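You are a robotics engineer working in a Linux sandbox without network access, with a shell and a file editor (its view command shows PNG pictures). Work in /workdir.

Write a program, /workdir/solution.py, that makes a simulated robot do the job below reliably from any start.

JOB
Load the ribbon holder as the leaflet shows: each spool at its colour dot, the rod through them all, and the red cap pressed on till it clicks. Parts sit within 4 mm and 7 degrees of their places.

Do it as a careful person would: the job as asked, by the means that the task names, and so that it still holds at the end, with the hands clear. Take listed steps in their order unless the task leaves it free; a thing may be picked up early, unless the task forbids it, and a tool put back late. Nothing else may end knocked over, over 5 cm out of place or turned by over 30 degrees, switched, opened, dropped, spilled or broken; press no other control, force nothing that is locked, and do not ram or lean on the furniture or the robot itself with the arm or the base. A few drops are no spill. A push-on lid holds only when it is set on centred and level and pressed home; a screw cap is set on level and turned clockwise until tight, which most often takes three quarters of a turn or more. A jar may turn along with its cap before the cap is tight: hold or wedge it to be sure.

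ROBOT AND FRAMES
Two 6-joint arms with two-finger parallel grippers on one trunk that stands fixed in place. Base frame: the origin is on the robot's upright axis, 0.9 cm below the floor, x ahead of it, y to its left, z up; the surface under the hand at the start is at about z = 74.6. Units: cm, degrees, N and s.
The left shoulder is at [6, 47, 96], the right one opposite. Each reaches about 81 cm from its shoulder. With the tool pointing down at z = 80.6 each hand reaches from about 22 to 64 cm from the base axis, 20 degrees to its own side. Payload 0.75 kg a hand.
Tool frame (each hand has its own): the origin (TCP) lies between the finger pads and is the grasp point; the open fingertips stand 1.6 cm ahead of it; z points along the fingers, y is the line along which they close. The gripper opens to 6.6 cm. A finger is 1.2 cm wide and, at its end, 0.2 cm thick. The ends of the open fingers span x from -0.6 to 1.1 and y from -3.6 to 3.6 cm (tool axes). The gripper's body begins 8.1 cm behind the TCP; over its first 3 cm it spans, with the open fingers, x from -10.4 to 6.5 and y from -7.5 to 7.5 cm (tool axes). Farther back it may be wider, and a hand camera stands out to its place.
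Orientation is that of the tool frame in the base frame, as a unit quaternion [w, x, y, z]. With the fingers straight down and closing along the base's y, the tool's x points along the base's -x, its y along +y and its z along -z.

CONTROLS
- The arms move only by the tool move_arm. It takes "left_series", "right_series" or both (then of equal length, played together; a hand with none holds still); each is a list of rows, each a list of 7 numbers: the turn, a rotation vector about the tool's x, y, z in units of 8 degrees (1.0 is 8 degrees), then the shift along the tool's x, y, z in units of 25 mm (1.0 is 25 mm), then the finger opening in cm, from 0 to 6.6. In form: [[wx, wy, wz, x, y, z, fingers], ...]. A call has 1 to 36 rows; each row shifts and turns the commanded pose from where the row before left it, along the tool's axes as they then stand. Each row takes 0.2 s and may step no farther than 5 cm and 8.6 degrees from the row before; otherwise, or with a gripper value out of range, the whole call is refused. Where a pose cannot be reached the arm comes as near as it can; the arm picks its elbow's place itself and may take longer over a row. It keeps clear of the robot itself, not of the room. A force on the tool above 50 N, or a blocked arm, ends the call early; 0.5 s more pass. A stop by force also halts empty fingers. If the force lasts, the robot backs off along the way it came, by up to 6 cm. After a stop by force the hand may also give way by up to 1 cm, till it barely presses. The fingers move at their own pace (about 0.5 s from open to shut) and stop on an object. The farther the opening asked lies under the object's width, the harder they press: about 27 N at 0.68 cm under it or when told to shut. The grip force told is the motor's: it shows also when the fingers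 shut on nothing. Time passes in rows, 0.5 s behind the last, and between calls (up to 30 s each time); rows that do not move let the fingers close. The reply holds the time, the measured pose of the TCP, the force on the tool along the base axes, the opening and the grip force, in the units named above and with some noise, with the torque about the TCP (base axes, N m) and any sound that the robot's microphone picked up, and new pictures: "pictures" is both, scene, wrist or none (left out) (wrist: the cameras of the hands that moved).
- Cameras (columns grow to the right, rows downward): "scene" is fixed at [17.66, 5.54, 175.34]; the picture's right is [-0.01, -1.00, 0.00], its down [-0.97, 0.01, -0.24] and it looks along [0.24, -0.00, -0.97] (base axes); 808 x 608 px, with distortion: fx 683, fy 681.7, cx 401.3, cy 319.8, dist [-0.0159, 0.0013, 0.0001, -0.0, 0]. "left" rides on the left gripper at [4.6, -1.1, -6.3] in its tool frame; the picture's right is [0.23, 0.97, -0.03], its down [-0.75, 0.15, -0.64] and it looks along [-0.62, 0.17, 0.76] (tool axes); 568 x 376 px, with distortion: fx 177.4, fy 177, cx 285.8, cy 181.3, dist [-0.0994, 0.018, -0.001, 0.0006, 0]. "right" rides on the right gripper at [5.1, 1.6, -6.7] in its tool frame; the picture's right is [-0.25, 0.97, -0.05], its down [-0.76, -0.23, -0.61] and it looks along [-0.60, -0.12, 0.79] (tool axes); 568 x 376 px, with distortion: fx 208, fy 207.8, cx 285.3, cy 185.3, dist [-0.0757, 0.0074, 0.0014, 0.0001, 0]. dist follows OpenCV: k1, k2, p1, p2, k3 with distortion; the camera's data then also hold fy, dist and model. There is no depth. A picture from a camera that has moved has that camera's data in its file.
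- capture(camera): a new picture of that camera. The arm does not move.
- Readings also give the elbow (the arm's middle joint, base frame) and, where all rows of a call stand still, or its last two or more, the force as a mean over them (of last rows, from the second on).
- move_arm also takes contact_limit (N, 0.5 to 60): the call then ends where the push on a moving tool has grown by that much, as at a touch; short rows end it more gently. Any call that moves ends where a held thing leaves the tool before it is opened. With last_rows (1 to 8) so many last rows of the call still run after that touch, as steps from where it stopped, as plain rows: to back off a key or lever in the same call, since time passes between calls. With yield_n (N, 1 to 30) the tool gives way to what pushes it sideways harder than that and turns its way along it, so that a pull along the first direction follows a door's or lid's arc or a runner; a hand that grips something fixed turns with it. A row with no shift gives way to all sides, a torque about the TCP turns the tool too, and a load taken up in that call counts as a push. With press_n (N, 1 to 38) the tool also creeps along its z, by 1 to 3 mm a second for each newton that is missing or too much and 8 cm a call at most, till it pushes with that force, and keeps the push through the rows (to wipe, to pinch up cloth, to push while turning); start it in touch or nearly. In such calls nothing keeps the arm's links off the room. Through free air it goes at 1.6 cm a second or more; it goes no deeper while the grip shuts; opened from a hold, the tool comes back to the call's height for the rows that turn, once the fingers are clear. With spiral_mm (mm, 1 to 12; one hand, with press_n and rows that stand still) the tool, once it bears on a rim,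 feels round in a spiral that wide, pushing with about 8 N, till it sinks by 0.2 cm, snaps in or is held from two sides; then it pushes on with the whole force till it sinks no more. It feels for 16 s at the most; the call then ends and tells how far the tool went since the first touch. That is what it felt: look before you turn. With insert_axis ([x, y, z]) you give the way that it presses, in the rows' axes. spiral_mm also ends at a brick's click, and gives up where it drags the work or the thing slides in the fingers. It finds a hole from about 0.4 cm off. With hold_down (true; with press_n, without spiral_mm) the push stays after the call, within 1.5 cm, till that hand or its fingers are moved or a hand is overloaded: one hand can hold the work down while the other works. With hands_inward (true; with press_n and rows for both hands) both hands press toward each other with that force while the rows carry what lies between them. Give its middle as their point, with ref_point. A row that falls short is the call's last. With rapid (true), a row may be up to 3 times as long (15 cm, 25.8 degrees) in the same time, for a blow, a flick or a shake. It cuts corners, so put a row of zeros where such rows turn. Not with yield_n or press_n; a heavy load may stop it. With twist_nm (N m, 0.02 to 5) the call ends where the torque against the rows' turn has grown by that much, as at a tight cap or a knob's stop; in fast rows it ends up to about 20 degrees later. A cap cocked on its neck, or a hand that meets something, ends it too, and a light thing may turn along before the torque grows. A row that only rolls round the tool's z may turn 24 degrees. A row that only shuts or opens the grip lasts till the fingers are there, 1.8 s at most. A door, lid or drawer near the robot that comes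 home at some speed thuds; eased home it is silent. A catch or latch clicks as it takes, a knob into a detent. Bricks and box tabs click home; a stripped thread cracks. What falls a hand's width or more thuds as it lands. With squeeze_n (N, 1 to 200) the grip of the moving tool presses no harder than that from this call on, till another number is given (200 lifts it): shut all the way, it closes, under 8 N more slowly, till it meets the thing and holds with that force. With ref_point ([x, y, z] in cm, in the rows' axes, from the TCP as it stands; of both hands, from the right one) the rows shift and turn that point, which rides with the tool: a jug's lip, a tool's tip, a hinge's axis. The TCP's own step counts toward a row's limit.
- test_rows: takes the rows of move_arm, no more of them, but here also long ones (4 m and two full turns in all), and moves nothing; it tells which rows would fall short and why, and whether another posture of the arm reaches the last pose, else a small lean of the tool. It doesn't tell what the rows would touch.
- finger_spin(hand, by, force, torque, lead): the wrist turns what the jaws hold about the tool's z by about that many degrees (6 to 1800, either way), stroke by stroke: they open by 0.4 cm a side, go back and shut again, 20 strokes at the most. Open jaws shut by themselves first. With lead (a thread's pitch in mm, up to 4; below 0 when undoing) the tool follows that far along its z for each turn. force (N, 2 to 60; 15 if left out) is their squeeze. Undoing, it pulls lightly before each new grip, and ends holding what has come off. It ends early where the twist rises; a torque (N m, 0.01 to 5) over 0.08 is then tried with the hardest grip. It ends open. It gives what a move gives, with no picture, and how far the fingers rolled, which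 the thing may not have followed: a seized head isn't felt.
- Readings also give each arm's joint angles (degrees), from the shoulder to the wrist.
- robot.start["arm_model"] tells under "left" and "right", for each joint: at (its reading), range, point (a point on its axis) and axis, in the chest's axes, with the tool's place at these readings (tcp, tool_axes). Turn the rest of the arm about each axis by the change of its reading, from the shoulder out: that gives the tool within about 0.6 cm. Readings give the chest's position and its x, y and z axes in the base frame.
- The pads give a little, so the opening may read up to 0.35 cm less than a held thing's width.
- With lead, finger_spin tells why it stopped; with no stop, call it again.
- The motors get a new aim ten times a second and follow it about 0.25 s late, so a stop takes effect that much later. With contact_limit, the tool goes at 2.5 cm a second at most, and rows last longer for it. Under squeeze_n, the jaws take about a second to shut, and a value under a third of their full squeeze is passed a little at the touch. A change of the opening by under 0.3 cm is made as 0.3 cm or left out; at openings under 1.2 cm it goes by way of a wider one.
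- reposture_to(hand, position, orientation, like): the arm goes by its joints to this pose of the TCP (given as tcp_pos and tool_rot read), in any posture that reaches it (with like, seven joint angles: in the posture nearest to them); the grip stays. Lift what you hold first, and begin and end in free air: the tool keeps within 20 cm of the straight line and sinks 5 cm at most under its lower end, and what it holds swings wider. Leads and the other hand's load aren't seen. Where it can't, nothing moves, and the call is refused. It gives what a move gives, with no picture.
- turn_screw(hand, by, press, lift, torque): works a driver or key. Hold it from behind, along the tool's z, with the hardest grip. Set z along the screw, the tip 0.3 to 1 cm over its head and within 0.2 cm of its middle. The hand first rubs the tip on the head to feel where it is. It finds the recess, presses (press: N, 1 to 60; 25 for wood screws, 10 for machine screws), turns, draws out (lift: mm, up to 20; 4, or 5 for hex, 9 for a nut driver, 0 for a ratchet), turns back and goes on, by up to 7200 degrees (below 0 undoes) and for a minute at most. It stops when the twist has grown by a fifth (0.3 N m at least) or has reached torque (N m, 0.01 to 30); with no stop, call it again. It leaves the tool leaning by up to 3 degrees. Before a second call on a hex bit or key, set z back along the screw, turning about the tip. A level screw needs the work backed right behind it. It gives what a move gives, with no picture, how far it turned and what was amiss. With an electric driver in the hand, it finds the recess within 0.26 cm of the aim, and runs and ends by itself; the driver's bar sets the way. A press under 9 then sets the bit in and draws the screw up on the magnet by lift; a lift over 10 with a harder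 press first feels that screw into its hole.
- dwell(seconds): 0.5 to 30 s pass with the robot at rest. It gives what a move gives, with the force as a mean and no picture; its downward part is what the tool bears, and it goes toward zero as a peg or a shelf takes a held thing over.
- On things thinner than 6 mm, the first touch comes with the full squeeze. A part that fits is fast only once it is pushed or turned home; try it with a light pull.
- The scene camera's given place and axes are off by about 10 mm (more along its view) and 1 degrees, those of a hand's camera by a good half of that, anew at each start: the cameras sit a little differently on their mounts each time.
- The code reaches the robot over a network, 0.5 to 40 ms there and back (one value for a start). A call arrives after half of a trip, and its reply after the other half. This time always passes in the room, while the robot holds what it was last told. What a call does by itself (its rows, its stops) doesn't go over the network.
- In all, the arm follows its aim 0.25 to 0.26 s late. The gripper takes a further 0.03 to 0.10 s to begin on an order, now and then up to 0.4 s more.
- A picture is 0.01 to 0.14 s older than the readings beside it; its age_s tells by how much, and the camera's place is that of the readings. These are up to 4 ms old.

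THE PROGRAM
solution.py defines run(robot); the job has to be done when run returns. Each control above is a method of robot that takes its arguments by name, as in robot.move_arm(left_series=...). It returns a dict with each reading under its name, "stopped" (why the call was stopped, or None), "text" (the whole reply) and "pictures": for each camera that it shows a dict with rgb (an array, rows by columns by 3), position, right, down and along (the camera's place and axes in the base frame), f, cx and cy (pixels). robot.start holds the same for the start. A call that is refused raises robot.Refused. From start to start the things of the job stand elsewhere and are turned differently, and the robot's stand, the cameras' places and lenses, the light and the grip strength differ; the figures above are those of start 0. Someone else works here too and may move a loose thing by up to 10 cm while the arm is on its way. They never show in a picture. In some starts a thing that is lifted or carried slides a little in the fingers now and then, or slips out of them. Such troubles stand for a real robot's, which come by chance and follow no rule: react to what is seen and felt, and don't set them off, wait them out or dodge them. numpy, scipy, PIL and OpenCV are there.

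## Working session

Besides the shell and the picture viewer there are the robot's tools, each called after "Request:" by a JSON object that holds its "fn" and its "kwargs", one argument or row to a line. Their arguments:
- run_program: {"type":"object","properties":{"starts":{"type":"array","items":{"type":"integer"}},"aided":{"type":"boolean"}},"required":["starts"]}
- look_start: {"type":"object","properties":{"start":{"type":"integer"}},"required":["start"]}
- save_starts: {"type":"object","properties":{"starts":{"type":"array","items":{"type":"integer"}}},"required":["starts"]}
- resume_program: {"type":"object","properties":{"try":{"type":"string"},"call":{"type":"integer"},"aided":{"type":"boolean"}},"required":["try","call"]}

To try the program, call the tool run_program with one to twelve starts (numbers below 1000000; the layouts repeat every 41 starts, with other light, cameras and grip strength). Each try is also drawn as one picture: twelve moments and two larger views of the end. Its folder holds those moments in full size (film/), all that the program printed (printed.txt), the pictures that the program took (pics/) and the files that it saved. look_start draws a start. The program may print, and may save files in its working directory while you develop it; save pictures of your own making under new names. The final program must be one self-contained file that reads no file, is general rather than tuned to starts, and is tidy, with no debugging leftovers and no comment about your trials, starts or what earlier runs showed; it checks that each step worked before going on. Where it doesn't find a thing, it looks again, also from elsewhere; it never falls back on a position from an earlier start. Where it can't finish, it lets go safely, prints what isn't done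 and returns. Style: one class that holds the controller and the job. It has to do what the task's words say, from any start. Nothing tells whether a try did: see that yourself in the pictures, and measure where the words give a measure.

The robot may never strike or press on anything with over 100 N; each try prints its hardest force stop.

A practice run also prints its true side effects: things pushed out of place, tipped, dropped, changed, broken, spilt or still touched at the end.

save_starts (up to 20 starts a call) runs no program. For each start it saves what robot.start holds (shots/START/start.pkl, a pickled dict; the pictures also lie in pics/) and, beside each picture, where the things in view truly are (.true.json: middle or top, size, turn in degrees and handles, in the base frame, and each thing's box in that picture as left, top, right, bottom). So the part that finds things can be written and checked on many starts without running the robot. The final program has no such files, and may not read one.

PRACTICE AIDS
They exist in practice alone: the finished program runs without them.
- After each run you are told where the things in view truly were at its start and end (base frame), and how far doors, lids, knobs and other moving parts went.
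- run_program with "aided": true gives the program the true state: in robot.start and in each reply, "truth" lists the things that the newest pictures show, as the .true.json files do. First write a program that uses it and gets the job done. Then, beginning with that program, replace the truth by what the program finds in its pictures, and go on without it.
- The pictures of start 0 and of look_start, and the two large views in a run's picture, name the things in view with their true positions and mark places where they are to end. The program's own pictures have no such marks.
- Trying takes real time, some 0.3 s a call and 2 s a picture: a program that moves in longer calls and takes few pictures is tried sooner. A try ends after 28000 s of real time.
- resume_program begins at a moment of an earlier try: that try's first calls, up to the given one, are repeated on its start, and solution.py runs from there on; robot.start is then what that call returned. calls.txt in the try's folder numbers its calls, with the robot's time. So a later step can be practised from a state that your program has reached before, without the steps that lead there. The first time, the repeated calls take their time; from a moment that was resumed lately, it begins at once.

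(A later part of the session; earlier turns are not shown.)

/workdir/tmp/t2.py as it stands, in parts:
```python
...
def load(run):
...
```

```bash
cd /workdir && cat dev/p6_job.py dev/build.sh dev/wrap.py dev/dbg.py solution.py
```

```text
    # ------------------------------------------------------------ gripping

    def take(self, hand, name, width):
        """Shuts the fingers on a part.  Tells whether they stopped at its width."""
        arm = self.arms[hand]
        self.open_to(hand, max(width - 1.2, 0), 0.4)
        arm.load, arm.grip = name, inverse(self.pose(hand)) @ self.poses[name]
        return width - 0.6 < self.width(hand) < width + 0.3

    def release(self, hand, opening):
        arm = self.arms[hand]
        self.poses[arm.load] = self.pose(hand) @ arm.grip
        self.open_to(hand, opening, 0.4)
        arm.load = None

    def on_holder(self, x, z, holder=None):
        return (self.poses[HOLDER] if holder is None else holder) @ shift(np.array([x, 0, z]) * self.scale)

    # ------------------------------------------------------------ the holder

    def work_rating(self, holder):
        """How well both hands can work on the holder at this pose; under 0 they can't."""
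        stations = [('left', -27, 4, -35), ('left', -8, 4, -35), ('left', 5, 4, -45), ('left', 5, 10, -45),
                    ('right', 13, 4, -35), ('right', 8, 4, -35), ('right', -5, 4, -45), ('right', -5, 10, -45)]
        poses = [(hand, self.on_holder(x, z, holder) @ tool(0 * X, 90 + 90 * SIDE[hand], lean)) for hand, x, z, lean in stations]
        room = self.solids(*self.poses)
        return min(min(leeway(hand, pose) / 8, self.clearance(hand, pose, room) - 1, 3) for hand, pose in poses)

    def free_places(self, twists):
        """Poses on the board where the holder can stand, and how much room it has at each."""
        outline_points = grid((7.5, 4, 0), 1) + 1.2 * Z
        solids = self.solids(HOLDER)
        poses = [self.board @ shift(place + 2 * Y) @ turn(twist * Z) for place in grid((16, 4, 0), 2) for twist in twists]
        rooms = [distance(solids, carry(pose, outline_points)).min() for pose in poses]
        return [(pose, min(room, 3.5)) for pose, room in zip(poses, rooms) if room > 1.5]

    def holder_grips(self):
        """Grips across the holder, at a divider, that can be reached where it stands: hand, tool's pose on it, leeway."""
        holder, solids = self.poses[HOLDER], self.solids(HOLDER)
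        grips = []
        for hand, heading, lean in product(SIDE, (0, 180), (-35, -20, 0, 15)):
            x = PITCH / 2 * np.cos(np.radians(heading)) * (1 if lean > 0 else -1)
            grip = tool(np.array([x, 0, BASE[2] + 0.55]) * self.scale, heading, lean) @ shift((-0.4, 0, -1.35))
            if self.clearance(hand, holder @ grip, solids, 6) > 0.3:
                grips.append((hand, grip, min(leeway(hand, shift(up * Z) @ holder @ grip) for up in (0, 7))))
        return [grip for grip in grips if grip[2] > 2]

    def move_holder(self, hand, grip, goal):
        self.park(*(other for other in SIDE if other != hand))
        self.open_to(hand, 6)
        self.travel(hand, shift(7 * Z) @ self.poses[HOLDER] @ grip)
        if not self.measure(self.look(hand), HOLDER, self.poses[HOLDER]):
            return
        self.slide(hand, shift(1.5 * Z) @ self.poses[HOLDER] @ grip)
        self.settle(hand, shift(0.5 * Z) @ self.poses[HOLDER] @ grip, Z, 0.12)
        self.slide(hand, self.poses[HOLDER] @ grip, 0.25)
        if self.take(hand, HOLDER, 2 * DIVIDER_SIDE * self.scale[1]):
            self.slide(hand, shift(3 * Z) @ self.arms[hand].aim)
            self.travel(hand, shift(2 * Z) @ goal @ grip)
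            self.slide(hand, shift(-0.1 * Z) @ goal @ grip, 0.4)
        self.release(hand, 6)
        self.slide(hand, shift(6 * Z) @ self.arms[hand].aim)

    def set_holder(self):
        """Stands the holder where both hands can work along its axis, with the knob's end to the left."""
        for _ in range(6):
            self.find(HOLDER)
            holder = self.poses[HOLDER]
            on_board = step_between(self.board, holder)
            if abs(on_board[2]) < 12 and on_board[4] > -3 and self.work_rating(holder) > 1.5:
                return
            grips = self.holder_grips()
            goals = [(pose, room + 3 * self.work_rating(pose) - 0.1 * length(pose[:3, 3] - holder[:3, 3])) for pose, room in self.free_places([0])]
            goals = [goal for goal in goals if self.work_rating(goal[0]) > 1.8]
            stops = [(pose, room - 0.2 * abs(pose[1, 3]) - 0.3 * pose[0, 3]) for pose, room in self.free_places([-45, 45])]
            for places in (goals, stops):
                moves = [(rating, min(ease, leeway(hand, pose @ grip), leeway(hand, shift(6 * Z) @ pose @ grip), 20), hand, grip, pose)
                         for (pose, rating), (hand, grip, ease) in product(places, grips)]
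                moves = [move for move in moves if move[1] > 2]
                if moves:
                    self.move_holder(*max(moves, key=lambda move: move[0] + 0.1 * move[1])[2:])
                    break
        raise RuntimeError('the holder could not be set where both hands reach it')

    # ------------------------------------------------------------ the spools

    def seat(self, colour):
        return self.on_holder((self.order.index(colour) - 2) * PITCH, SEAT_Z)

    def spool_grip(self, colour, heading, lean):
        """The tool's pose for a grip across a spool that lies flat."""
        spool = self.poses[colour]
        top = spool[:3, 0] * np.sign(spool[2, 0])
        return aimed(spool[:3, 3], top, -X) @ turn(90 * Y) @ tool(0.4 * Z, heading, lean) @ shift(-PAD)

    def pick_spool(self, colour):
        solids, choices = self.solids(colour), []
        for hand, heading in product(SIDE, range(-180, 180, 10)):
            pose = self.spool_grip(colour, heading, 45)
            path = [pose @ shift(-back * Z) for back in (0, 2.5, 5)]
            ease = min(leeway(hand, step) for step in [*path, shift(8 * Z) @ pose])
            if ease > 0:
                room = min(self.clearance(hand, step, solids) for step in path)
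                choices.append((min(ease, 30) / 30 + min(room, 2) + 3 * min(room, 0.5), hand, heading))
        _, hand, heading = max(choices)
        self.park(*(other for other in SIDE if other != hand))
        self.arms[hand].opening = OPEN
        self.travel(hand, self.spool_grip(colour, heading, 45) @ shift(-6 * Z))
        if not self.measure(self.look(hand), colour, self.poses[colour], 1.5):
            return None
        pose = self.spool_grip(colour, heading, 45)
        self.slide(hand, pose @ shift(-4 * Z))
        self.settle(hand, pose @ shift(-2.5 * Z), -1.5 * pose[:3, 2], 0.15)
        self.slide(hand, pose, 0.6)
        self.take(hand, colour, 2 * SPOOL_RADIUS * self.scale[1])
        return hand

    def held_spool(self, hand, colour, spread):
        """Measures the holder and the spool in the hand in one picture."""
        arm, view = self.arms[hand], self.look(hand)
        guess = self.pose(hand) @ arm.grip
        start, _ = search(view, self.shapes[colour], guess, grid((0.4, 0.4, 0.4), 0.08), self.solids())
        spool = fit([view], self.shapes[colour], guess, spread * np.array([0.01, 3, 3, 0.3, 0.3, 0.3]), self.solids(), start=start)
        arm.grip = inverse(self.pose(hand)) @ spool.pose
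        solids = self.solids(HOLDER) + placed(self.shapes[colour], spool.pose)
        start, _ = search(view, self.shapes[HOLDER], self.poses[HOLDER], grid((0.6, 0.6, 0.2), 0.1), solids)
        holder = fit([view], self.shapes[HOLDER], self.poses[HOLDER], np.array([0.4, 0.4, 2, 0.5, 0.5, 0.15]), solids, start=start)
        self.poses[HOLDER] = holder.pose

    def place_spool(self, hand, colour):
        arm = self.arms[hand]

        def over_seat(height):
            axis = arm.grip[:3, 0] * np.sign(arm.grip[2, 0]) * SIDE[hand]
            return self.seat(colour) @ shift(height * Z) @ inverse(aimed(arm.grip[:3, 3], axis, X - Z))

        self.travel(hand, over_seat(6))
        self.held_spool(hand, colour, 1)
        self.settle(hand, over_seat(5), Z, 0.05)
        self.slide(hand, over_seat(2.6), 0.5)
        self.settle(hand, over_seat(1.6), Z, 0.05)
        self.held_spool(hand, colour, 1)
        self.settle(hand, over_seat(1.6), Z, 0.04, 4)
        self.held_spool(hand, colour, 1)
        self.slide(hand, over_seat(0.1), 0.25)
        self.held_spool(hand, colour, 1)
        self.release(hand, OPEN)
        self.slide(hand, shift(5 * Z) @ arm.aim)
        self.look(hand)

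    def run(self):
        self.survey()
        self.set_holder()
        for slot in (2, 1, 3, 0, 4):
            hand = self.pick_spool(self.order[slot])
            if hand:
                self.place_spool(hand, self.order[slot])
        self.park(*SIDE)


def run(robot):
    RibbonJob(robot).run()
#!/bin/sh
cd /workdir/dev && cat p[0-9]_*.py > job.py
"""Development wrapper: logs calls, truth and fits."""
from dbg import *
import time,traceback,inspect
def tpose(t,sc):
    c=np.array(t['centre'],float);n=t['name']
    if 'holder' in n: return c-[0,0,2.983*sc[1]]
    return c
def tname(n): return {'holder':'ribbon holder','rod':'ribbon rod','cap':'rod end cap'}.get(n) or COLOURS[n]+' ribbon spool'
class Spy:
    def __init__(s,r): s.r=r;s.start=r.start;s.Refused=r.Refused;s.n=0;s.log=[('start',{},r.start)];s.truth={t['name']:t for t in r.start.get('truth',[])}
    def __getattr__(s,name):
        def f(**k):
            d=getattr(s.r,name)(**k);s.n+=1;s.log.append((name,k,d));s.truth.update({t['name']:t for t in d.get('truth') or []})
            ex={x:d[x] for x in d if x not in s.start and 'mean' not in x and 'allow' not in x and x!='taken'}
            if ex or d['stopped']: print(f'  [{s.n}] !!',d['stopped'],ex)
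            return d
        return f
def brief(x):
    if isinstance(x,np.ndarray): return str(x[:3,3]) if x.shape==(4,4) else str(x) if x.size<8 else '..'
    if isinstance(x,(SimpleNamespace,list,dict)) or callable(x): return '.'
    if isinstance(x,tuple): return '('+','.join(map(brief,x))+')'
    if isinstance(x,float): return f'{x:.2f}'
    return str(x)
QUIET={'reading','corrected','pose','width','rows','follow','learn_lag','hand_balls','clearance','solids','lifted','route','viewpoint','middle','on_holder','work_rating','seat','spool_grip','set_scale','spot','see','park','look','free_places','holder_grips'}
def go(robot,main=None,quiet=()):
    spy=Spy(robot);J=RibbonJob(spy);os.makedirs('dbg',exist_ok=True);cnt=[0];fit0=job.fit;t0=time.time();depth=[0]
    def fit(views,form,guess,spread,solids=(),*a,**k):
        r=fit0(views,form,guess,spread,solids,*a,**k);cnt[0]+=1
        name=next((n for n,f in J.shapes.items() if f is form),'x');txt=f'{cnt[0]} c{spy.n} {title(name)} {r.count} {r.share:.2f}'
        t=spy.truth.get(tname(name)) if name!='x' else None;e=''
        if t: e=f"err {J.middle(name,r.pose)-tpose(t,J.scale)} true yaw {t['yaw']} tilt {t['tilt']}"
        ax=r.pose[:3,0]
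        print('  '*depth[0]+'fit',txt,'at',r.pose[:3,3],f'ax {bearing(ax):.1f}/{90-angle(ax,Z):.1f}','d',step_between(guess,r.pose),e)
        cv2.imwrite(f'dbg/{cnt[0]:03d}.jpg',np.hstack([draw(v,[(form,r.pose)],solids,size=(568//len(views),376),text=txt) for v in views]))
        return r
    job.fit=fit
    def wrap(n,f):
        def g(*a,**k):
            leaf=n in('slide','settle','travel','open_to')
            head='  '*depth[0]+f'[{spy.n}] {n}('+','.join(map(brief,a))+')'
            if not leaf and n!='measure': print(head)
            depth[0]+=1
            try: r=f(*a,**k)
            finally: depth[0]-=1
            if n=='open_to': print(head,'->',J.width(a[0]))
            elif leaf: p=J.pose(a[0]);print(head,f'..{spy.n} miss',p[:3,3]-a[1][:3,3],step_between(a[1],p)[:3],'F',J.reply[a[0]+'_wrist_force'])
            elif n=='adjust': print('  '*depth[0]+'  ',r,J.arms['left'].offset,J.arms['right'].offset,J.poses['holder'][:3,3])
            elif r is not None and n not in('measure','look_at','rough_holder'): print('  '*depth[0]+f'{n} ->',brief(r))
            if n=='survey':
                b=spy.truth.get('blue project board');print('scale',np.round(J.scale,4).tolist(),'order',[COLOURS[c] for c in J.order],'board',J.board[:3,3],bearing(J.board[:3,0]),b and (b['size'][0]/70/1.0175,b['size'][1]/32/.992,b['centre'],b['yaw'],b['foot_top_z']))
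            return r
        return g
    for n,f in inspect.getmembers(J,inspect.ismethod):
        if n not in QUIET and n not in quiet and not n.startswith('_'): setattr(J,n,wrap(n,f))
    try: (main or (lambda J:J.run()))(J)
    except Exception: traceback.print_exc(file=sys.stdout)
    print('calls',spy.n,'real',round(time.time()-t0),'cpu',round(time.process_time()),'sim',J.reply['time_s'])
    if type(robot).__name__!='Replay': pickle.dump(spy.log,open('log.pkl','wb'))
import sys,json,pickle,os
sys.path.insert(0,'/workdir/dev')
from job import *
import job
np.set_printoptions(precision=2,suppress=True,linewidth=200)
def campose(c):
    T=shift(c['position']);T[:3,:3]=Rotation.from_matrix(np.array([c['right'],c['down'],c['along']]).T).as_matrix();return T
def readpose(d,h):
    q=d[h+'_tool_rot'];T=shift(d[h+'_tcp_pos']);T[:3,:3]=Rotation.from_quat(list(q[1:])+[q[0]]).as_matrix();return T
def start(st): return pickle.load(open(f'/workdir/shots/{st}/start.pkl','rb'))
def truth(st):
    T={}
    for h in('left','right','scene'):
        for t in json.load(open(f'/workdir/shots/{st}/pics/000_{h}.true.json'))['things']: T[t['name']]=t
    return T
def draw(view,items,solids=(),size=(440,300),k=None,text='',gam=.8,centre=None):
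    """items: [(form,pose)]"""
    O=[outline(view,f,p,solids) for f,p in items];U=np.vstack([o[1] for o in O]+[np.empty((0,2))])
    H,W=view.brightness.shape
    if len(U)==0: U=np.array([[0,0],[W,H]])
    c=(U.min(0)+U.max(0))/2 if centre is None else np.array(centre,float)
    if k is None: k=min(6,(np.array(size)/(U.max(0)-U.min(0)+24)).min())
    o=c-np.array(size)/2/k
    im=cv2.warpAffine((255*view.light[:,:,::-1]**(gam/2.2)).astype(np.uint8),np.array([[k,0,-k*o[0]],[0,k,-k*o[1]]]),size,flags=cv2.INTER_CUBIC)
    for pts,px,ac,pa,ki in O:
        if not len(px): continue
        off,ok=find_edges(view,px,ac,pa,ki,2)
        for u,f,g in zip(px,off,ok): cv2.circle(im,tuple(np.rint((u-o)*k).astype(int).tolist()),1,(0,255,0) if g and abs(f)<1 else (0,0,255),-1)
    cv2.putText(im,text,(3,13),0,.45,(0,0,0),3);cv2.putText(im,text,(3,13),0,.45,(0,255,255),1)
    return im
def sheet(ims,cols=4,path='/workdir/tmp/v.png'):
    ims=list(ims)
    while len(ims)%cols: ims.append(ims[0]*0)
    cv2.imwrite(path,np.vstack([np.hstack(ims[i:i+cols]) for i in range(0,len(ims),cols)]))
import sys; sys.path.insert(0,'/workdir/dev')
import wrap
def run(robot):
    wrap.go(robot)
```

View /workdir/start0/pics/000_scene.png

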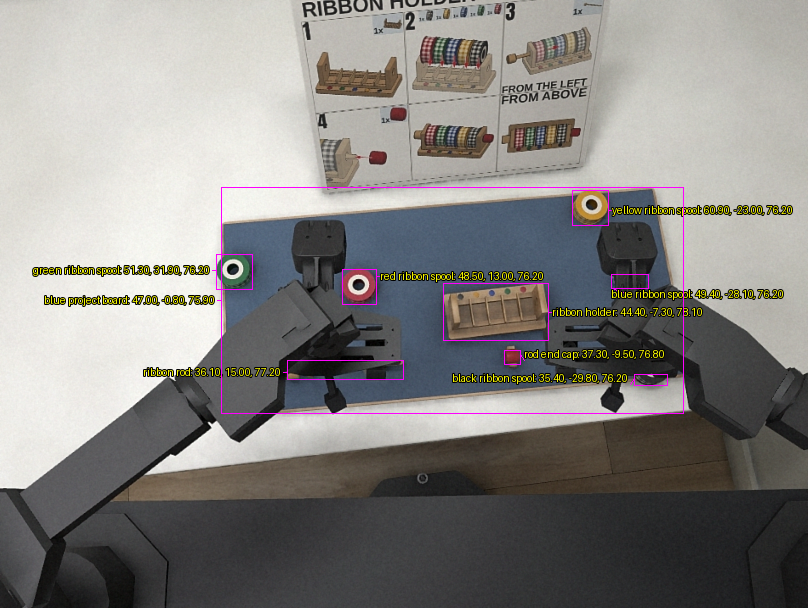

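```bash
cd /workdir && ls runs/006_start13 runs/006_start13/film | head -60; cat tmp/md.py; cat tmp/mp.py; cat runs/006_start13/printed.txt | cut -c1-220 | head -150; nproc; free -g
```

```text
runs/006_start13:
calls.txt
dbg
film
film.png
pics
printed.txt
solution.py

runs/006_start13/film:
00_0s.png
01_14s.png
02_44s.png
03_66s.png
04_95s.png
05_112s.png
06_145s.png
07_180s.png
08_225s.png
09_263s.png
10_331s.png
11_383s.png
import sys,cv2,numpy as np
# usage: md.py run cols ids...   (ids: number -> dbg/NNN.jpg, else pics/<id>.png)
d='runs/'+sys.argv[1];cols=int(sys.argv[2]);ims=[]
for n in sys.argv[3:]:
    im=cv2.imread(f'{d}/dbg/{int(n):03d}.jpg' if n.isdigit() else f'{d}/pics/{n}.png');im=cv2.resize(im,(568,376))
    if not n.isdigit(): cv2.putText(im,n,(5,15),0,.5,(0,255,255),1)
    ims.append(im)
while len(ims)%cols: ims.append(ims[0]*0)
cv2.imwrite('tmp/v.png',np.vstack([np.hstack(ims[i:i+cols]) for i in range(0,len(ims),cols)]))
import sys,cv2,numpy as np,glob
# usage: mp.py dir cols scale names...
d=sys.argv[1];cols=int(sys.argv[2]);k=float(sys.argv[3]);ims=[]
for n in sys.argv[4:]:
    im=cv2.imread(f'{d}/{n}.png'); im=cv2.resize(im,(int(568*k),int(376*k)),interpolation=cv2.INTER_CUBIC if k>1 else cv2.INTER_AREA)
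    cv2.putText(im,n,(5,15),0,.5,(0,255,255),1);ims.append(im)
while len(ims)%cols: ims.append(ims[0]*0)
cv2.imwrite('tmp/v.png',np.vstack([np.hstack(ims[i:i+cols]) for i in range(0,len(ims),cols)]))
[0] run()
  [0] survey()
    [0] find_camera(left)
      fit 1 c0 x 83 0.99 at [ 0.13  0.4  -0.2 ] ax 0.0/-0.0 d [-0.03  0.05  0.03  0.13  0.4  -0.2 ] 
    find_camera -> True
    [0] find_camera(right)
      fit 2 c0 x 81 0.96 at [-0.2  -0.74 -0.54] ax 0.0/0.0 d [-0.03 -0.    0.04 -0.2  -0.74 -0.54] 
    find_camera -> True
    [1] overview()
    overview -> .
    [2] first_sight()
      [2] travel(right,[ 38. -24. 101.]) ..3 miss [0.12 0.07 0.19] [-0.56  0.58  0.55] F [-5.5, -2.9, -0.9]
      [4] rough_holder(.,[46.88 -0.6  79.  ])
        fit 3 c4 holder 201 0.93 at [46.73 -0.7  78.88] ax -84.6/1.6 d [-0.85 -1.62 -0.74  0.08 -0.16 -0.12] err [-0.07  0.7  -1.54] true yaw -84.0 tilt 0
    first_sight -> .
    [4] find_board(.)
    [4] look_at(right,[46.73 -0.7  80.88],27,-90,-35,0)
      [4] travel(right,[49.29 -8.85 98.75]) ..5 miss [-0.14 -0.31 -0.33] [ 0.43 -1.13 -0.29] F [-10.2, -7.5, -1.0]
    [6] rough_holder(.,[46.73 -0.7  78.88])
      fit 4 c6 holder 190 0.92 at [46.46 -1.44 79.68] ax -84.6/1.4 d [-0.56 -1.4  -0.04  0.71 -0.33  0.8 ] err [-0.34 -0.04 -0.73] true yaw -84.0 tilt 0
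    [6] adjust(.)
       0.9495103211117465 [0. 0. 0. 0. 0. 0.] [ 0.   -0.15 -0.54  1.32 -0.27 -0.41] [46.91 -0.87 81.91]
    [6] look_at(right,[46.91 -0.87 83.91],21,-130,-45,0)
      [6] travel(right,[40.82 -7.16 94.66]) ..8 miss [-0.1   0.2   0.19] [ 0.55  0.56 -1.05] F [6.5, 8.0, -1.6]
    [9] rough_holder(.,[46.91 -0.87 81.91])
      fit 5 c9 holder 204 0.96 at [47.22 -0.44 80.38] ax -85.1/-1.1 d [ 0.03  1.07 -0.37 -0.4   0.35 -1.53] err [ 0.42  0.96 -0.04] true yaw -84.0 tilt 0
    [9] adjust(.)
       0.9530379874925203 [0. 0. 0. 0. 0. 0.] [-0.    0.26 -0.48  1.07 -0.48 -0.92] [46.9  -0.87 81.26]
    [9] look_at(right,[46.9  -0.87 83.26],19,-90,-50,0)
      [9] travel(right,[48.26 -9.37 91.48]) ..11 miss [-0.18  0.3   0.26] [0.45 0.92 1.37] F [-10.1, -4.2, 1.6]
    [12] rough_holder(.,[46.9  -0.87 81.26])
      fit 6 c12 holder 207 0.97 at [46.81 -0.68 80.34] ax -84.1/-0.2 d [-0.33  0.24  0.33 -0.2  -0.07 -0.92] err [ 0.01  0.72 -0.08] true yaw -84.0 tilt 0
    [12] adjust(.)
       0.9547502532693212 [0. 0. 0. 0. 0. 0.] [ 0.    0.15 -0.38  0.98 -0.51 -0.89] [46.92 -0.96 81.23]
    [12] look_at(right,[46.92 -0.96 83.23],20,-80,-20,-12)
      [12] travel(right,[50.33 -6.62 94.27]) ..13 miss [ 0.19 -0.28 -0.24] [-0.46 -0.89 -0.38] F [-13.7, -9.3, -1.7]
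    [14] rough_holder(.,[46.92 -0.96 81.23])
      fit 7 c14 holder 226 0.96 at [46.5  -0.77 79.92] ax -84.2/0.1 d [-0.27 -0.09  0.15 -0.23 -0.4  -1.31] err [-0.3   0.63 -0.5 ] true yaw -84.0 tilt 0
    [14] adjust(.)
       0.9579238643189195 [0. 0. 0. 0. 0. 0.] [-0.   -0.09 -0.16  0.98 -0.59 -0.91] [46.85 -0.97 81.16]
    [14] look_at(right,[46.85 -0.97 83.16],21,-30,-25,0)
      [14] travel(right,[47.46 -3.28 96.81]) ..15 miss [ 0.08  0.03 -0.03] [ 0.07 -0.11 -0.26] F [-8.9, -8.5, -1.5]
    [16] rough_holder(.,[46.85 -0.97 81.16])
      fit 8 c16 holder 198 0.98 at [46.78 -0.94 80.22] ax -84.3/-0.5 d [-0.18  0.52  0.06 -0.03 -0.07 -0.94] err [-0.02  0.46 -0.2 ] true yaw -84.0 tilt 0
    [16] adjust(.)
       0.955347320226413 [0. 0. 0. 0. 0. 0.] [ 0.   -0.1  -0.14  0.87 -0.56 -0.88] [46.83 -1.03 81.22]
    [16] look_at(right,[46.83 -1.03 83.22],23,20,5,0)
      [16] travel(right,[40.38 -1.29 97.67]) ..17 miss [-0.02  0.09 -0.37] [-0.21 -0.24 -0.54] F [8.7, 13.2, 1.9]
    [18] rough_holder(.,[46.83 -1.03 81.22])
      fit 9 c18 holder 229 0.98 at [46.94 -1.03 80.46] ax -84.5/-0.3 d [ 0.16  0.31 -0.13  0.    0.1  -0.76] err [0.14 0.37 0.04] true yaw -84.0 tilt 0
    [18] adjust(.)
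       0.9631186106425177 [0. 0. 0. 0. 0. 0.] [-0.   -0.06  0.03  0.91 -0.67 -1.19] [46.71 -1.01 80.92]
    [18] look_at(right,[46.71 -1.01 82.92],24,60,20,0)
      [18] travel(right,[40.87 -6.91 97.55]) ..19 miss [-0.25  0.13  0.31] [-0.6  -0.44  0.82] F [5.9, 8.1, 0.7]
    [20] rough_holder(.,[46.71 -1.01 80.92])
      fit 10 c20 holder 215 0.96 at [46.85 -0.97 80.35] ax -84.6/0.2 d [ 0.18 -0.19 -0.44 -0.02  0.14 -0.58] err [ 0.05  0.43 -0.07] true yaw -84.0 tilt 0
    [20] adjust(.)
       0.969692645189424 [0. 0. 0. 0. 0. 0.] [-0.    0.05  0.01  0.98 -0.77 -1.33] [46.69 -0.96 80.73]
    [20] look_at(left,[46.69 -0.96 82.73],27,90,-35,0)
      [21] travel(left,[ 49.12   6.71 100.16]) ..22 miss [-0.   -0.27  0.07] [-0.03  0.92 -0.44] F [-11.0, 7.3, -2.2]
    [23] rough_holder(.,[46.69 -0.96 80.73])
      fit 11 c23 holder 197 0.96 at [45.73 -0.82 79.08] ax -83.3/-2.9 d [-2.6   2.89  0.79 -0.24 -0.94 -1.64] err [-1.07  0.58 -1.33] true yaw -84.0 tilt 0
    [23] adjust(.)
       0.9682692399903314 [-0.57 -0.06 -0.19  1.81 -1.69 -3.87] [-0.92 -0.08  0.05  0.97 -0.69 -1.32] [47.39 -1.66 80.86]
    [23] look_at(left,[47.39 -1.66 82.86],21,130,-45,0)
      [24] travel(left,[45.41  6.3  93.25]) ..25 miss [-0.02 -0.    0.02] [-0.06  0.01 -0.07] F [8.2, -7.1, -2.0]
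    [26] rough_holder(.,[47.39 -1.66 80.86])
      fit 12 c26 holder 203 0.98 at [47.34 -2.06 80.34] ax -85.0/0.4 d [-0.26 -0.4  -0.03  0.39 -0.09 -0.52] err [ 0.54 -0.66 -0.08] true yaw -84.0 tilt 0
    [26] adjust(.)
       0.9685305894090396 [-0.57 -0.02 -0.11  1.71 -1.81 -4.  ] [-0.9  -0.03  0.02  0.96 -0.72 -1.29] [47.39 -1.63 80.82]
    [26] look_at(left,[47.39 -1.63 82.82],19,90,-50,0)
      [26] travel(left,[48.68  6.29 90.74]) ..27 miss [-0.27 -0.08 -0.05] [-0.69  0.13  0.53] F [-8.6, 4.6, 2.0]
    [28] rough_holder(.,[47.39 -1.63 80.82])
      fit 13 c28 holder 207 0.98 at [47.2  -1.92 80.31] ax -85.1/0.5 d [-0.27 -0.51 -0.13  0.27 -0.22 -0.51] err [ 0.4  -0.52 -0.11] true yaw -84.0 tilt 0
    [28] adjust(.)
       0.96893198154 [-0.48 -0.16  0.08  1.48 -2.02 -3.78] [-0.83 -0.03  0.03  0.97 -0.73 -1.3 ] [47.34 -1.58 80.8 ]
    [28] look_at(left,[47.34 -1.58 82.8 ],20,80,-20,12)
      [28] travel(left,[50.61  3.63 93.4 ]) ..29 miss [ 0.46  0.36 -0.04] [ 1.02 -0.86 -0.73] F [-13.9, 11.2, -2.4]
    [30] rough_holder(.,[47.34 -1.58 80.8 ])
      fit 14 c30 holder 216 0.96 at [47.22 -1.73 79.89] ax -84.5/-0.3 d [-0.36  0.34  0.43  0.14 -0.14 -0.92] err [ 0.42 -0.33 -0.53] true yaw -84.0 tilt 0
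    [30] adjust(.)
       0.9707396466505656 [-0.51 -0.2   0.11  1.64 -2.04 -4.04] [-0.87 -0.03  0.05  0.98 -0.75 -1.32] [47.37 -1.6  80.75]
    [30] look_at(left,[47.37 -1.6  82.75],21,30,-25,0)
      [30] travel(left,[48.45  2.4  95.32]) ..31 miss [ 0.07 -0.1  -0.49] [0.3  0.   0.49] F [16.5, -12.4, 1.8]
    [32] rough_holder(.,[47.37 -1.6  80.75])
      fit 15 c32 holder 190 0.96 at [47.44 -1.55 80.18] ax -84.8/-0.3 d [-0.28  0.32  0.1  -0.04  0.08 -0.57] err [ 0.64 -0.15 -0.24] true yaw -84.0 tilt 0
    [32] adjust(.)
       0.9695052218783728 [-0.45 -0.09 -0.02  1.68 -2.11 -4.08] [-0.94 -0.04  0.06  0.98 -0.73 -1.36] [47.41 -1.66 80.78]
    [32] look_at(left,[47.41 -1.66 82.78],23,-20,5,0)
      [32] travel(left,[41.01 -1.31 96.59]) ..33 miss [-0.1   0.15  0.38] [-0.4   0.21 -0.11] F [3.7, -5.9, -2.3]
    [34] rough_holder(.,[47.41 -1.66 80.78])
      fit 16 c34 holder 230 0.99 at [47.66 -1.48 80.44] ax -84.1/-0.9 d [-0.13  0.93  0.87 -0.16  0.27 -0.34] err [ 0.86 -0.08  0.03] true yaw -84.0 tilt 0
    [34] adjust(.)
       0.970663696729474 [-0.42 -0.16  0.16  1.77 -2.35 -4.17] [-0.98 -0.13  0.15  1.01 -0.7  -1.49] [47.38 -1.71 80.79]
    [34] look_at(left,[47.38 -1.71 82.79],24,-60,20,0)
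      [34] travel(left,[41.67  4.18 96.78]) ..35 miss [-0.28  0.02 -0.08] [ 0.56 -1.1  -0.4 ] F [8.4, -11.0, 0.4]
    [36] rough_holder(.,[47.38 -1.71 80.79])
      fit 17 c36 holder 197 0.89 at [47.65 -1.7  80.24] ax -84.6/-0.7 d [ 0.1   0.66  0.26  0.02  0.27 -0.55] err [ 0.85 -0.3  -0.17] true yaw -84.0 tilt 0
    [36] adjust(.)
       0.9718177577136096 [-0.41 -0.17  0.2   1.85 -2.47 -4.21] [-0.98 -0.19  0.19  1.02 -0.68 -1.52] [47.37 -1.72 80.8 ]
    [36] read_dots(.)
    read_dots -> ((0,4,1,3,2),[0. 0. 0.])
    fit 18 c36 holder 237 0.86 at [46.61 -0.93 79.24] ax -83.9/-0.1 d [-0.22  1.74  0.73  0.23 -0.14  0.35] err [-0.19  0.47 -1.18] true yaw -84.0 tilt 0
    fit 19 c36 holder 248 0.93 at [46.47 -1.45 79.69] ax -84.6/1.5 d [-0.   -0.05  0.06  0.01  0.    0.  ] err [-0.33 -0.05 -0.73] true yaw -84.0 tilt 0
    fit 20 c36 holder 263 0.97 at [47.14 -0.53 80.61] ax -84.9/-1.5 d [-0.    0.44  0.17  0.08 -0.08  0.23] err [0.34 0.87 0.19] true yaw -84.0 tilt 0
    fit 21 c36 holder 255 0.96 at [46.81 -0.67 80.31] ax -84.1/-0.2 d [ 0.07 -0.09  0.02 -0.01  0.   -0.03] err [ 0.01  0.73 -0.11] true yaw -84.0 tilt 0
    fit 22 c36 holder 267 0.94 at [46.65 -0.84 80.23] ax -84.3/-0.1 d [ 0.28  0.24 -0.03  0.09  0.14  0.31] err [-0.15  0.56 -0.19] true yaw -84.0 tilt 0
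    fit 23 c36 holder 258 0.98 at [46.77 -0.95 80.27] ax -84.3/-0.3 d [-0.08 -0.21  0.    0.01 -0.01  0.05] err [-0.03  0.45 -0.15] true yaw -84.0 tilt 0
    fit 24 c36 holder 285 0.97 at [47.   -1.02 80.37] ax -84.4/-0.3 d [ 0.    0.04  0.04  0.    0.07 -0.09] err [ 0.2   0.38 -0.05] true yaw -84.0 tilt 0
    fit 25 c36 holder 265 0.93 at [46.93 -0.9  80.23] ax -84.5/0.3 d [ 0.02 -0.15  0.07 -0.06  0.08 -0.11] err [ 0.13  0.5  -0.18] true yaw -84.0 tilt 0
    fit 26 c36 holder 255 0.96 at [45.74 -0.79 79.18] ax -83.4/-2.9 d [-0.17  0.04 -0.03 -0.03  0.01  0.1 ] err [-1.06  0.61 -1.23] true yaw -84.0 tilt 0
    fit 27 c36 holder 259 0.98 at [47.34 -2.06 80.31] ax -85.0/0.4 d [ 0.07 -0.   -0.    0.01  0.   -0.02] err [ 0.54 -0.66 -0.1 ] true yaw -84.0 tilt 0
    fit 28 c36 holder 245 0.96 at [47.2  -1.93 80.29] ax -85.1/0.5 d [ 0.08  0.    0.    0.01  0.   -0.02] err [ 0.4  -0.53 -0.12] true yaw -84.0 tilt 0
    fit 29 c36 holder 241 0.87 at [47.38 -1.65 80.23] ax -84.1/0.0 d [ 0.44 -0.36  0.4  -0.07  0.17  0.34] err [ 0.58 -0.25 -0.19] true yaw -84.0 tilt 0
    fit 30 c36 holder 251 0.98 at [47.44 -1.56 80.21] ax -84.8/-0.1 d [-0.04 -0.24  0.01  0.01 -0.    0.03] err [ 0.64 -0.16 -0.21] true yaw -84.0 tilt 0
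    fit 31 c36 holder 289 0.98 at [47.73 -1.48 80.36] ax -84.1/-1.1 d [-0.06  0.12  0.03  0.01  0.06 -0.08] err [ 0.93 -0.08 -0.06] true yaw -84.0 tilt 0
    fit 32 c36 holder 258 0.92 at [47.66 -1.71 80.24] ax -84.7/-0.6 d [-0.01 -0.03 -0.07  0.    0.01 -0.01] err [ 0.86 -0.31 -0.18] true yaw -84.0 tilt 0
    [36] adjust(.)
       0.9771931774347768 [-0.28  0.1   0.16  1.73 -2.78 -3.79] [-1.09  0.11  0.08  1.04 -0.58 -2.  ] [47.47 -1.83 80.48]
    [36] find_board(.)
      fit 33 c36 red spool 86 1.00 at [ 42.28 -26.14  81.85] ax -15.7/89.2 d [-0.   -0.73  0.21  0.31 -0.36 -0.22] err [0.48 0.16 0.35] true yaw 17.0 tilt 0
      fit 34 c36 green spool 113 0.91 at [55.95  7.19 81.9 ] ax -112.7/89.3 d [ 0.    0.28  0.67  0.36 -0.19 -0.3 ] err [ 0.25 -0.21  0.4 ] true yaw 151.0 tilt 0
      fit 35 c36 blue spool 79 0.64 at [58.87 -8.89 81.3 ] ax 141.0/88.0 d [ 0.    1.56 -1.26 -0.24  0.39  0.37] err [ 0.77 -0.39 -0.2 ] true yaw 30.0 tilt 0
    [36] find(3)
      [37] overview()
      overview -> .
      [38] look_at(right,[40.78 -0.3  80.48],30)
        [38] travel(right,[ 43.8   -7.38 101.95]) ..39 miss [0.05 0.01 0.1 ] [-0.05  0.69  0.06] F [-8.7, -6.5, -1.9]
      [40] look_at(right,[58.78 -0.   80.48],30)
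        [40] travel(right,[ 58.93 -11.12 100.39]) ..41 miss [ 0.29 -0.17 -0.18] [-0.06 -0.17  0.66] F [-2.8, -1.6, 0.3]
      [42] look_at(left,[40.45 19.7  80.48],30)
        [43] travel(left,[ 43.32  26.34 101.47]) ..44 miss [ 0.14 -0.05  0.16] [-0.46  0.48 -0.53] F [-6.9, 3.1, -1.6]
      [45] look_at(left,[58.45 19.99 80.48],30)
        [45] travel(left,[ 59.5   27.15 101.47]) ..46 miss [-0.14  0.17 -0.3 ] [-0.45 -0.98  0.15] F [-14.8, 3.2, -4.1]
      [47] look_at(right,[ 41.11 -20.3   80.48],30)
        [48] travel(right,[ 44.13 -27.38 101.95]) ..49 miss [-0.42  0.01  0.02] [ 0.02  0.1  -0.35] F [-8.0, -3.0, -2.3]
      [50] look_at(right,[ 59.11 -20.    80.48],30)
        [50] travel(right,[ 60.19 -27.62 101.95]) ..51 miss [-0.18 -0.31 -0.45] [ 0.87 -0.83  0.19] F [-15.3, -2.6, -3.5]
        fit 36 c52 yellow spool 110 0.89 at [ 51.57 -31.55  80.75] ax 16.2/87.0 d [ 0.   -2.85 -0.83 -0.79  0.05 -0.43] err [ 0.17 -0.65 -0.75] true yaw 74.0 tilt 0
      fit 37 c52 black spool 124 1.00 at [52.73 25.28 81.74] ax 30.9/89.7 d [ 0.   -0.28 -0.17  0.2   0.22 -0.02] err [ 0.63 -1.12  0.24] true yaw 141.0 tilt 0
      fit 38 c52 rod 84 0.72 at [35.6   9.13 81.54] ax 91.4/-0.2 d [ 0.    0.25 -0.07  0.87 -0.12 -1.05] err [ 0.81 -0.06 -1.  ] true yaw -179.0 tilt 90
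      fit 39 c52 cap 45 0.70 at [35.45 -7.98 81.94] ax -88.0/-0.1 d [-0.    0.12  1.06  0.1  -0.05 -0.16] err [ 0.75 -0.08 -0.16] true yaw 1.0 tilt 90
scale [0.9609, 0.9772, 0.9772] order ['red', 'black', 'green', 'yellow', 'blue'] board [46.78 -0.2  80.48] -89.0608139038086 (0.97016497016497, 0.9860131048387097, [45.0, 0.4, 81.2], -89.0, [79.9, 82.5])
  [52] set_holder()
    [52] find(holder)
      [52] look_at(right,[47.47 -1.83 80.48],20)
        [52] travel(right,[48.98 -7.18 92.1 ]) ..53 miss [-0.15  0.57  0.27] [-0.68  0.69 -0.93] F [-0.1, 0.9, 2.9]
        fit 40 c54 holder 265 0.97 at [47.54 -1.82 80.49] ax -84.4/-0.1 d [ 0.08  0.11 -0.02 -0.    0.07  0.01] err [ 0.74 -0.42  0.  ] true yaw -84.0 tilt 0
  [54] pick_spool(1)
    [55] travel(left,[54.4  11.31 87.23]) ..56 miss [ 0.   -0.26  0.35] [-0.34 -0.54 -0.01] F [-0.5, 1.3, 2.7]
2
               total        used        free      shared  buff/cache   available
Mem:               3           0           3           0           0           3
Swap:              0           0           0
```

View /workdir/runs/006_start13/film.png

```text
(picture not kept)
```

```bash
cd /workdir && cat runs/006_start13/printed.txt | cut -c1-200 | sed -n 150,215p; python -c "
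import json
for t in json.load(open('shots/0/pics/000_scene.true.json'))['things']: print(t)"
```

```text
    [55] travel(left,[54.4  11.31 87.23]) ..56 miss [ 0.   -0.26  0.35] [-0.34 -0.54 -0.01] F [-0.5, 1.3, 2.7]
      fit 41 c57 green spool 121 0.98 at [56.22  7.32 81.29] ax -85.1/89.3 d [-0.   -0.34 -0.   -0.61 -0.12  0.27] err [ 0.52 -0.08 -0.21] true yaw 151.0 tilt 0
    [57] slide(left,[55.19 10.13 85.19]) ..58 miss [ 0.11 -0.06  0.09] [-0.33 -0.17 -0.56] F [-8.5, 5.5, 1.9]
    [58] settle(left,[55.55  9.14 84.12],[-0.36  0.98  1.07],0.15) ..60 miss [ 0.1  -0.02  0.08] [-0.03 -0.06 -0.03] F [-8.5, 6.0, 2.5]
    [60] slide(left,[56.15  7.5  82.33],0.60) ..61 miss [-0.05 -0.02  0.01] [-0.   -0.09 -0.04] F [-8.1, 7.3, 2.9]
    [61] take(left,1,5.07)
      [61] open_to(left,3.87,0.40) -> 4.99
    take -> True
  pick_spool -> left
  [62] place_spool(left,1)
    [62] travel(left,[47.45 -0.82 90.3 ]) ..64 miss [-0.13 -0.06 -0.02] [-0.41  0.26  0.02] F [1.3, -0.3, 2.5]
    [64] held_spool(left,1,1)
      fit 42 c65 green spool 47 0.72 at [47.46 -2.19 89.88] ax 95.4/-0.1 d [ 0.   -0.12 -0.08 -0.25  0.26  0.05] err [ 0.66 -0.39 -0.02] true yaw 6.0 tilt 90
      fit 43 c65 holder 167 0.97 at [47.43 -1.87 80.49] ax -84.6/0.0 d [-0.05 -0.15 -0.15  0.03 -0.12  0.  ] err [ 0.63 -0.47  0.01] true yaw -84.0 tilt 0
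    [65] settle(left,[47.28 -0.6  89.56],[0. 0. 1.],0.05) ..68 miss [-0.02  0.01  0.02] [0.18 0.16 0.02] F [1.0, 0.5, 3.3]
    [68] slide(left,[47.28 -0.6  87.16],0.50) ..69 miss [-0.08 -0.06 -0.02] [-0.3  -0.09  0.36] F [1.3, -0.7, 3.5]
    [69] settle(left,[47.28 -0.6  86.16],[0. 0. 1.],0.05) ..72 miss [ 0.04 -0.01  0.04] [ 0.12 -0.07  0.05] F [1.6, -0.9, 3.4]
    [72] held_spool(left,1,1)
      fit 44 c73 green spool 49 0.75 at [47.47 -1.88 85.88] ax 95.6/-0.5 d [-0.   -0.29  0.44 -0.01 -0.01 -0.01] err [ 0.57 -0.38 -0.02] true yaw 6.0 tilt 90
      fit 45 c73 holder 193 0.98 at [47.39 -1.83 80.48] ax -84.7/0.3 d [ 0.08 -0.24 -0.09 -0.04 -0.03 -0.01] err [ 0.59 -0.43 -0.  ] true yaw -84.0 tilt 0
    [73] settle(left,[47.24 -0.53 86.15],[0. 0. 1.],0.04,4) ..77 miss [ 0.03 -0.    0.03] [ 0.11 -0.06  0.35] F [-0.1, 1.5, 2.0]
    [77] held_spool(left,1,1)
      fit 46 c78 green spool 41 0.63 at [47.4  -1.8  85.81] ax 95.1/0.0 d [-0.    0.17 -0.2   0.01  0.    0.  ] err [ 0.6  -0.4  -0.09] true yaw 5.0 tilt 90
      fit 47 c78 holder 203 0.99 at [47.4  -1.83 80.49] ax -84.5/0.3 d [ 0.08 -0.    0.12  0.    0.01  0.01] err [ 0.6  -0.43  0.01] true yaw -84.0 tilt 0
    [78] slide(left,[47.24 -0.55 84.66],0.25) ..79 miss [-0.03 -0.03  0.11] [-0.36 -0.22 -0.08] F [0.3, 1.5, 3.9]
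    [79] held_spool(left,1,1)
      fit 48 c80 green spool 38 0.84 at [47.34 -1.84 84.43] ax 95.2/-0.1 d [-0.    0.05  0.02  0.   -0.    0.  ] err [ 0.54 -0.34 -0.07] true yaw 5.0 tilt 90
      fit 49 c80 holder 189 0.98 at [47.39 -1.81 80.49] ax -84.5/0.2 d [-0.04  0.05  0.08 -0.02 -0.01  0.  ] err [ 0.59 -0.41  0.01] true yaw -84.0 tilt 0
    [80] release(left,6.60)
      [80] open_to(left,6.60,0.40) -> 6.59
    [81] slide(left,[47.24 -0.55 89.66]) ..82 miss [-0.21  0.15 -0.39] [-0.74 -1.03 -0.07] F [1.6, -0.7, -5.6]
  [83] pick_spool(4)
    [83] travel(left,[48.9  23.07 87.04]) ..84 miss [ 0.17 -0.09  0.21] [ 0.31  0.29 -0.14] F [1.3, 0.2, 2.8]
      fit 50 c85 black spool 111 0.90 at [52.59 25.61 81.44] ax 96.1/89.8 d [-0.    0.3  -0.05 -0.3  -0.33 -0.14] err [ 0.49 -0.79 -0.06] true yaw 141.0 tilt 0
    [85] slide(left,[49.96 24.1  85.31]) ..86 miss [-0.17 -0.17 -0.02] [ 0.19 -0.06  0.18] F [-0.3, -1.3, 2.7]
    [86] settle(left,[50.88 24.63 84.25],[-0.92 -0.53  1.06],0.15) ..88 miss [ 0.03 -0.08 -0.02] [0.21 0.14 0.57] F [-4.6, 4.9, 3.3]
    [88] slide(left,[52.41 25.51 82.48],0.60) ..89 miss [0.   0.04 0.01] [-0.11 -0.08 -0.3 ] F [-6.4, 4.7, 3.2]
    [89] take(left,4,5.07)
      [89] open_to(left,3.87,0.40) -> 4.99
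    take -> True
  pick_spool -> left
  [90] place_spool(left,4)
    [90] travel(left,[47.11  1.54 90.31]) ..91 miss [-0.34  0.05 -0.46] [-1.12 -0.43 -0.75] F [0.0, -1.4, 2.9]
    [91] held_spool(left,4,1)
      fit 51 c92 black spool 56 0.81 at [46.89  0.53 89.59] ax 95.3/-0.1 d [ 0.   -0.28 -0.15 -0.11 -0.01  0.18] err [ 0.59 -0.37 -0.01] true yaw -174.0 tilt 90
      fit 52 c92 holder 159 0.96 at [47.42 -1.85 80.49] ax -84.6/0.2 d [-0.13  0.06 -0.09  0.04  0.02 -0.  ] err [ 0.62 -0.45  0.01] true yaw -84.0 tilt 0
    [92] settle(left,[47.07  1.59 89.47],[0. 0. 1.],0.05) ..95 miss [0.   0.   0.09] [0.05 0.01 0.04] F [1.3, 0.1, 2.7]
    [95] slide(left,[47.07  1.58 87.07],0.50) ..96 miss [-0.13 -0.04  0.04] [-0.05 -0.14  0.34] F [1.4, -0.5, 2.6]
    [96] settle(left,[47.07  1.58 86.07],[0. 0. 1.],0.05) ..99 miss [ 0.02  0.19 -0.1 ] [0.14 0.09 0.01] F [0.6, 0.0, 2.9]
    [99] held_spool(left,4,1)
      fit 53 c100 black spool 64 0.94 at [47.21  0.73 85.71] ax 95.1/0.2 d [ 0.    0.21  0.42 -0.    0.01  0.  ] err [ 0.61 -0.37 -0.09] true yaw -174.0 tilt 90
      fit 54 c100 holder 125 0.96 at [47.39 -1.8  80.5 ] ax -84.7/0.2 d [-0.07 -0.02 -0.17 -0.05 -0.02  0.01] err [ 0.59 -0.4   0.02] true yaw -84.0 tilt 0
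    [100] settle(left,[47.05  1.63 86.08],[0. 0. 1.],0.04,4) ..104 miss [-0.06 -0.02 -0.16] [-0.17  0.01 -0.03] F [-1.7, 1.0, 2.2]
    [104] held_spool(left,4,1)
      fit 55 c105 black spool 35 0.51 at [47.11  0.53 85.64] ax 94.8/-0.6 d [ 0.   -0.56  0.1  -0.03 -0.02  0.02] err [ 0.61 -0.37 -0.06] true yaw -174.0 tilt 90
      fit 56 c105 holder 141 0.98 at [47.4  -1.84 80.48] ax -84.6/0.3 d [ 0.02 -0.14  0.1   0.03  0.   -0.02] err [ 0.6  -0.44 -0.  ] true yaw -84.0 tilt 0
    [105] slide(left,[47.05  1.62 84.59],0.25) ..106 miss [0.06 0.02 0.1 ] [0.07 0.03 0.24] F [1.1, 1.0, 3.4]
    [106] held_spool(left,4,1)
      fit 57 c107 black spool 37 0.77 at [47.25  0.6  84.38] ax 95.7/-0.2 d [ 0.    0.32 -0.31  0.03  0.01  0.  ] err [ 0.55 -0.4  -0.12] true yaw -174.0 tilt 90
      fit 58 c107 holder 112 0.95 at [47.39 -1.81 80.48] ax -84.5/0.3 d [ 0.16  0.08  0.13 -0.03 -0.01 -0.01] err [ 0.59 -0.41 -0.01] true yaw -84.0 tilt 0
    [107] release(left,6.60)
      [107] open_to(left,6.60,0.40) -> 6.59
    [108] slide(left,[47.05  1.62 89.59]) ..109 miss [-0.17  0.09 -0.31] [-0.88 -0.65  0.17] F [0.6, 0.0, -4.3]
  [110] pick_spool(3)
    [111] travel(right,[ 51.06 -35.86  86.13]) ..112 miss [ 0.07 -0.05  0.02] [-0.22 -0.64  0.28] F [2.0, -0.1, 3.3]
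      fit 59 c113 yellow spool 8 0.06 at [ 51.86 -31.52  81.13] ax 53.2/87.1 d [ 0.    1.11 -1.5   0.39 -0.02  0.27] err [-4.14 -4.72 -0.37] true yaw 73.0 tilt 0
{'name': 'ribbon holder', 'centre': [44.4, -7.3, 78.1], 'size': [14.7, 7.0, 5.7], 'yaw': 96.0, 'tilt': 0, 'foot_top_z': [75.2, 80.9], 'box': [443, 283, 548, 340]}
{'name': 'red ribbon spool', 'centre': [48.5, 13.0, 76.2], 'size': [5.0, 5.0, 2.0], 'yaw': -33.0, 'tilt': 0, 'foot_top_z': [75.2, 77.2], 'box': [342, 269, 376, 304]}
{'name': 'green ribbon spool', 'centre': [51.3, 31.9, 76.2], 'size': [5.0, 5.0, 2.0], 'yaw': -140.0, 'tilt': 0, 'foot_top_z': [75.2, 77.2], 'box': [216, 254, 252, 289]}
{'name': 'blue ribbon spool', 'centre': [49.4, -28.1, 76.2], 'size': [5.0, 5.0, 2.0], 'yaw': -121.0, 'tilt': 0, 'foot_top_z': [75.2, 77.2], 'box': [611, 274, 648, 288]}
{'name': 'yellow ribbon spool', 'centre': [60.9, -23.0, 76.2], 'size': [5.0, 5.0, 2.0], 'yaw': -37.0, 'tilt': 0, 'foot_top_z': [75.2, 77.2], 'box': [572, 190, 608, 225]}
{'name': 'black ribbon spool', 'centre': [35.4, -29.8, 76.2], 'size': [5.0, 5.0, 2.0], 'yaw': 111.0, 'tilt': 0, 'foot_top_z': [75.2, 77.2], 'box': [634, 374, 667, 385]}
{'name': 'ribbon rod', 'centre': [36.1, 15.0, 77.2], 'size': [2.0, 2.0, 17.0], 'yaw': 4.0, 'tilt': 90, 'foot_top_z': [76.0, 78.4], 'box': [287, 360, 403, 379]}
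{'name': 'rod end cap', 'centre': [37.3, -9.5, 76.8], 'size': [2.0, 2.0, 2.0], 'yaw': 4.0, 'tilt': 90, 'foot_top_z': [75.7, 77.9], 'box': [504, 350, 520, 364]}
{'name': 'blue project board', 'centre': [47.0, -0.8, 75.9], 'size': [68.7, 30.6, 2.6], 'yaw': -86.0, 'tilt': 0, 'foot_top_z': [74.6, 77.2], 'box': [221, 187, 683, 413]}
```

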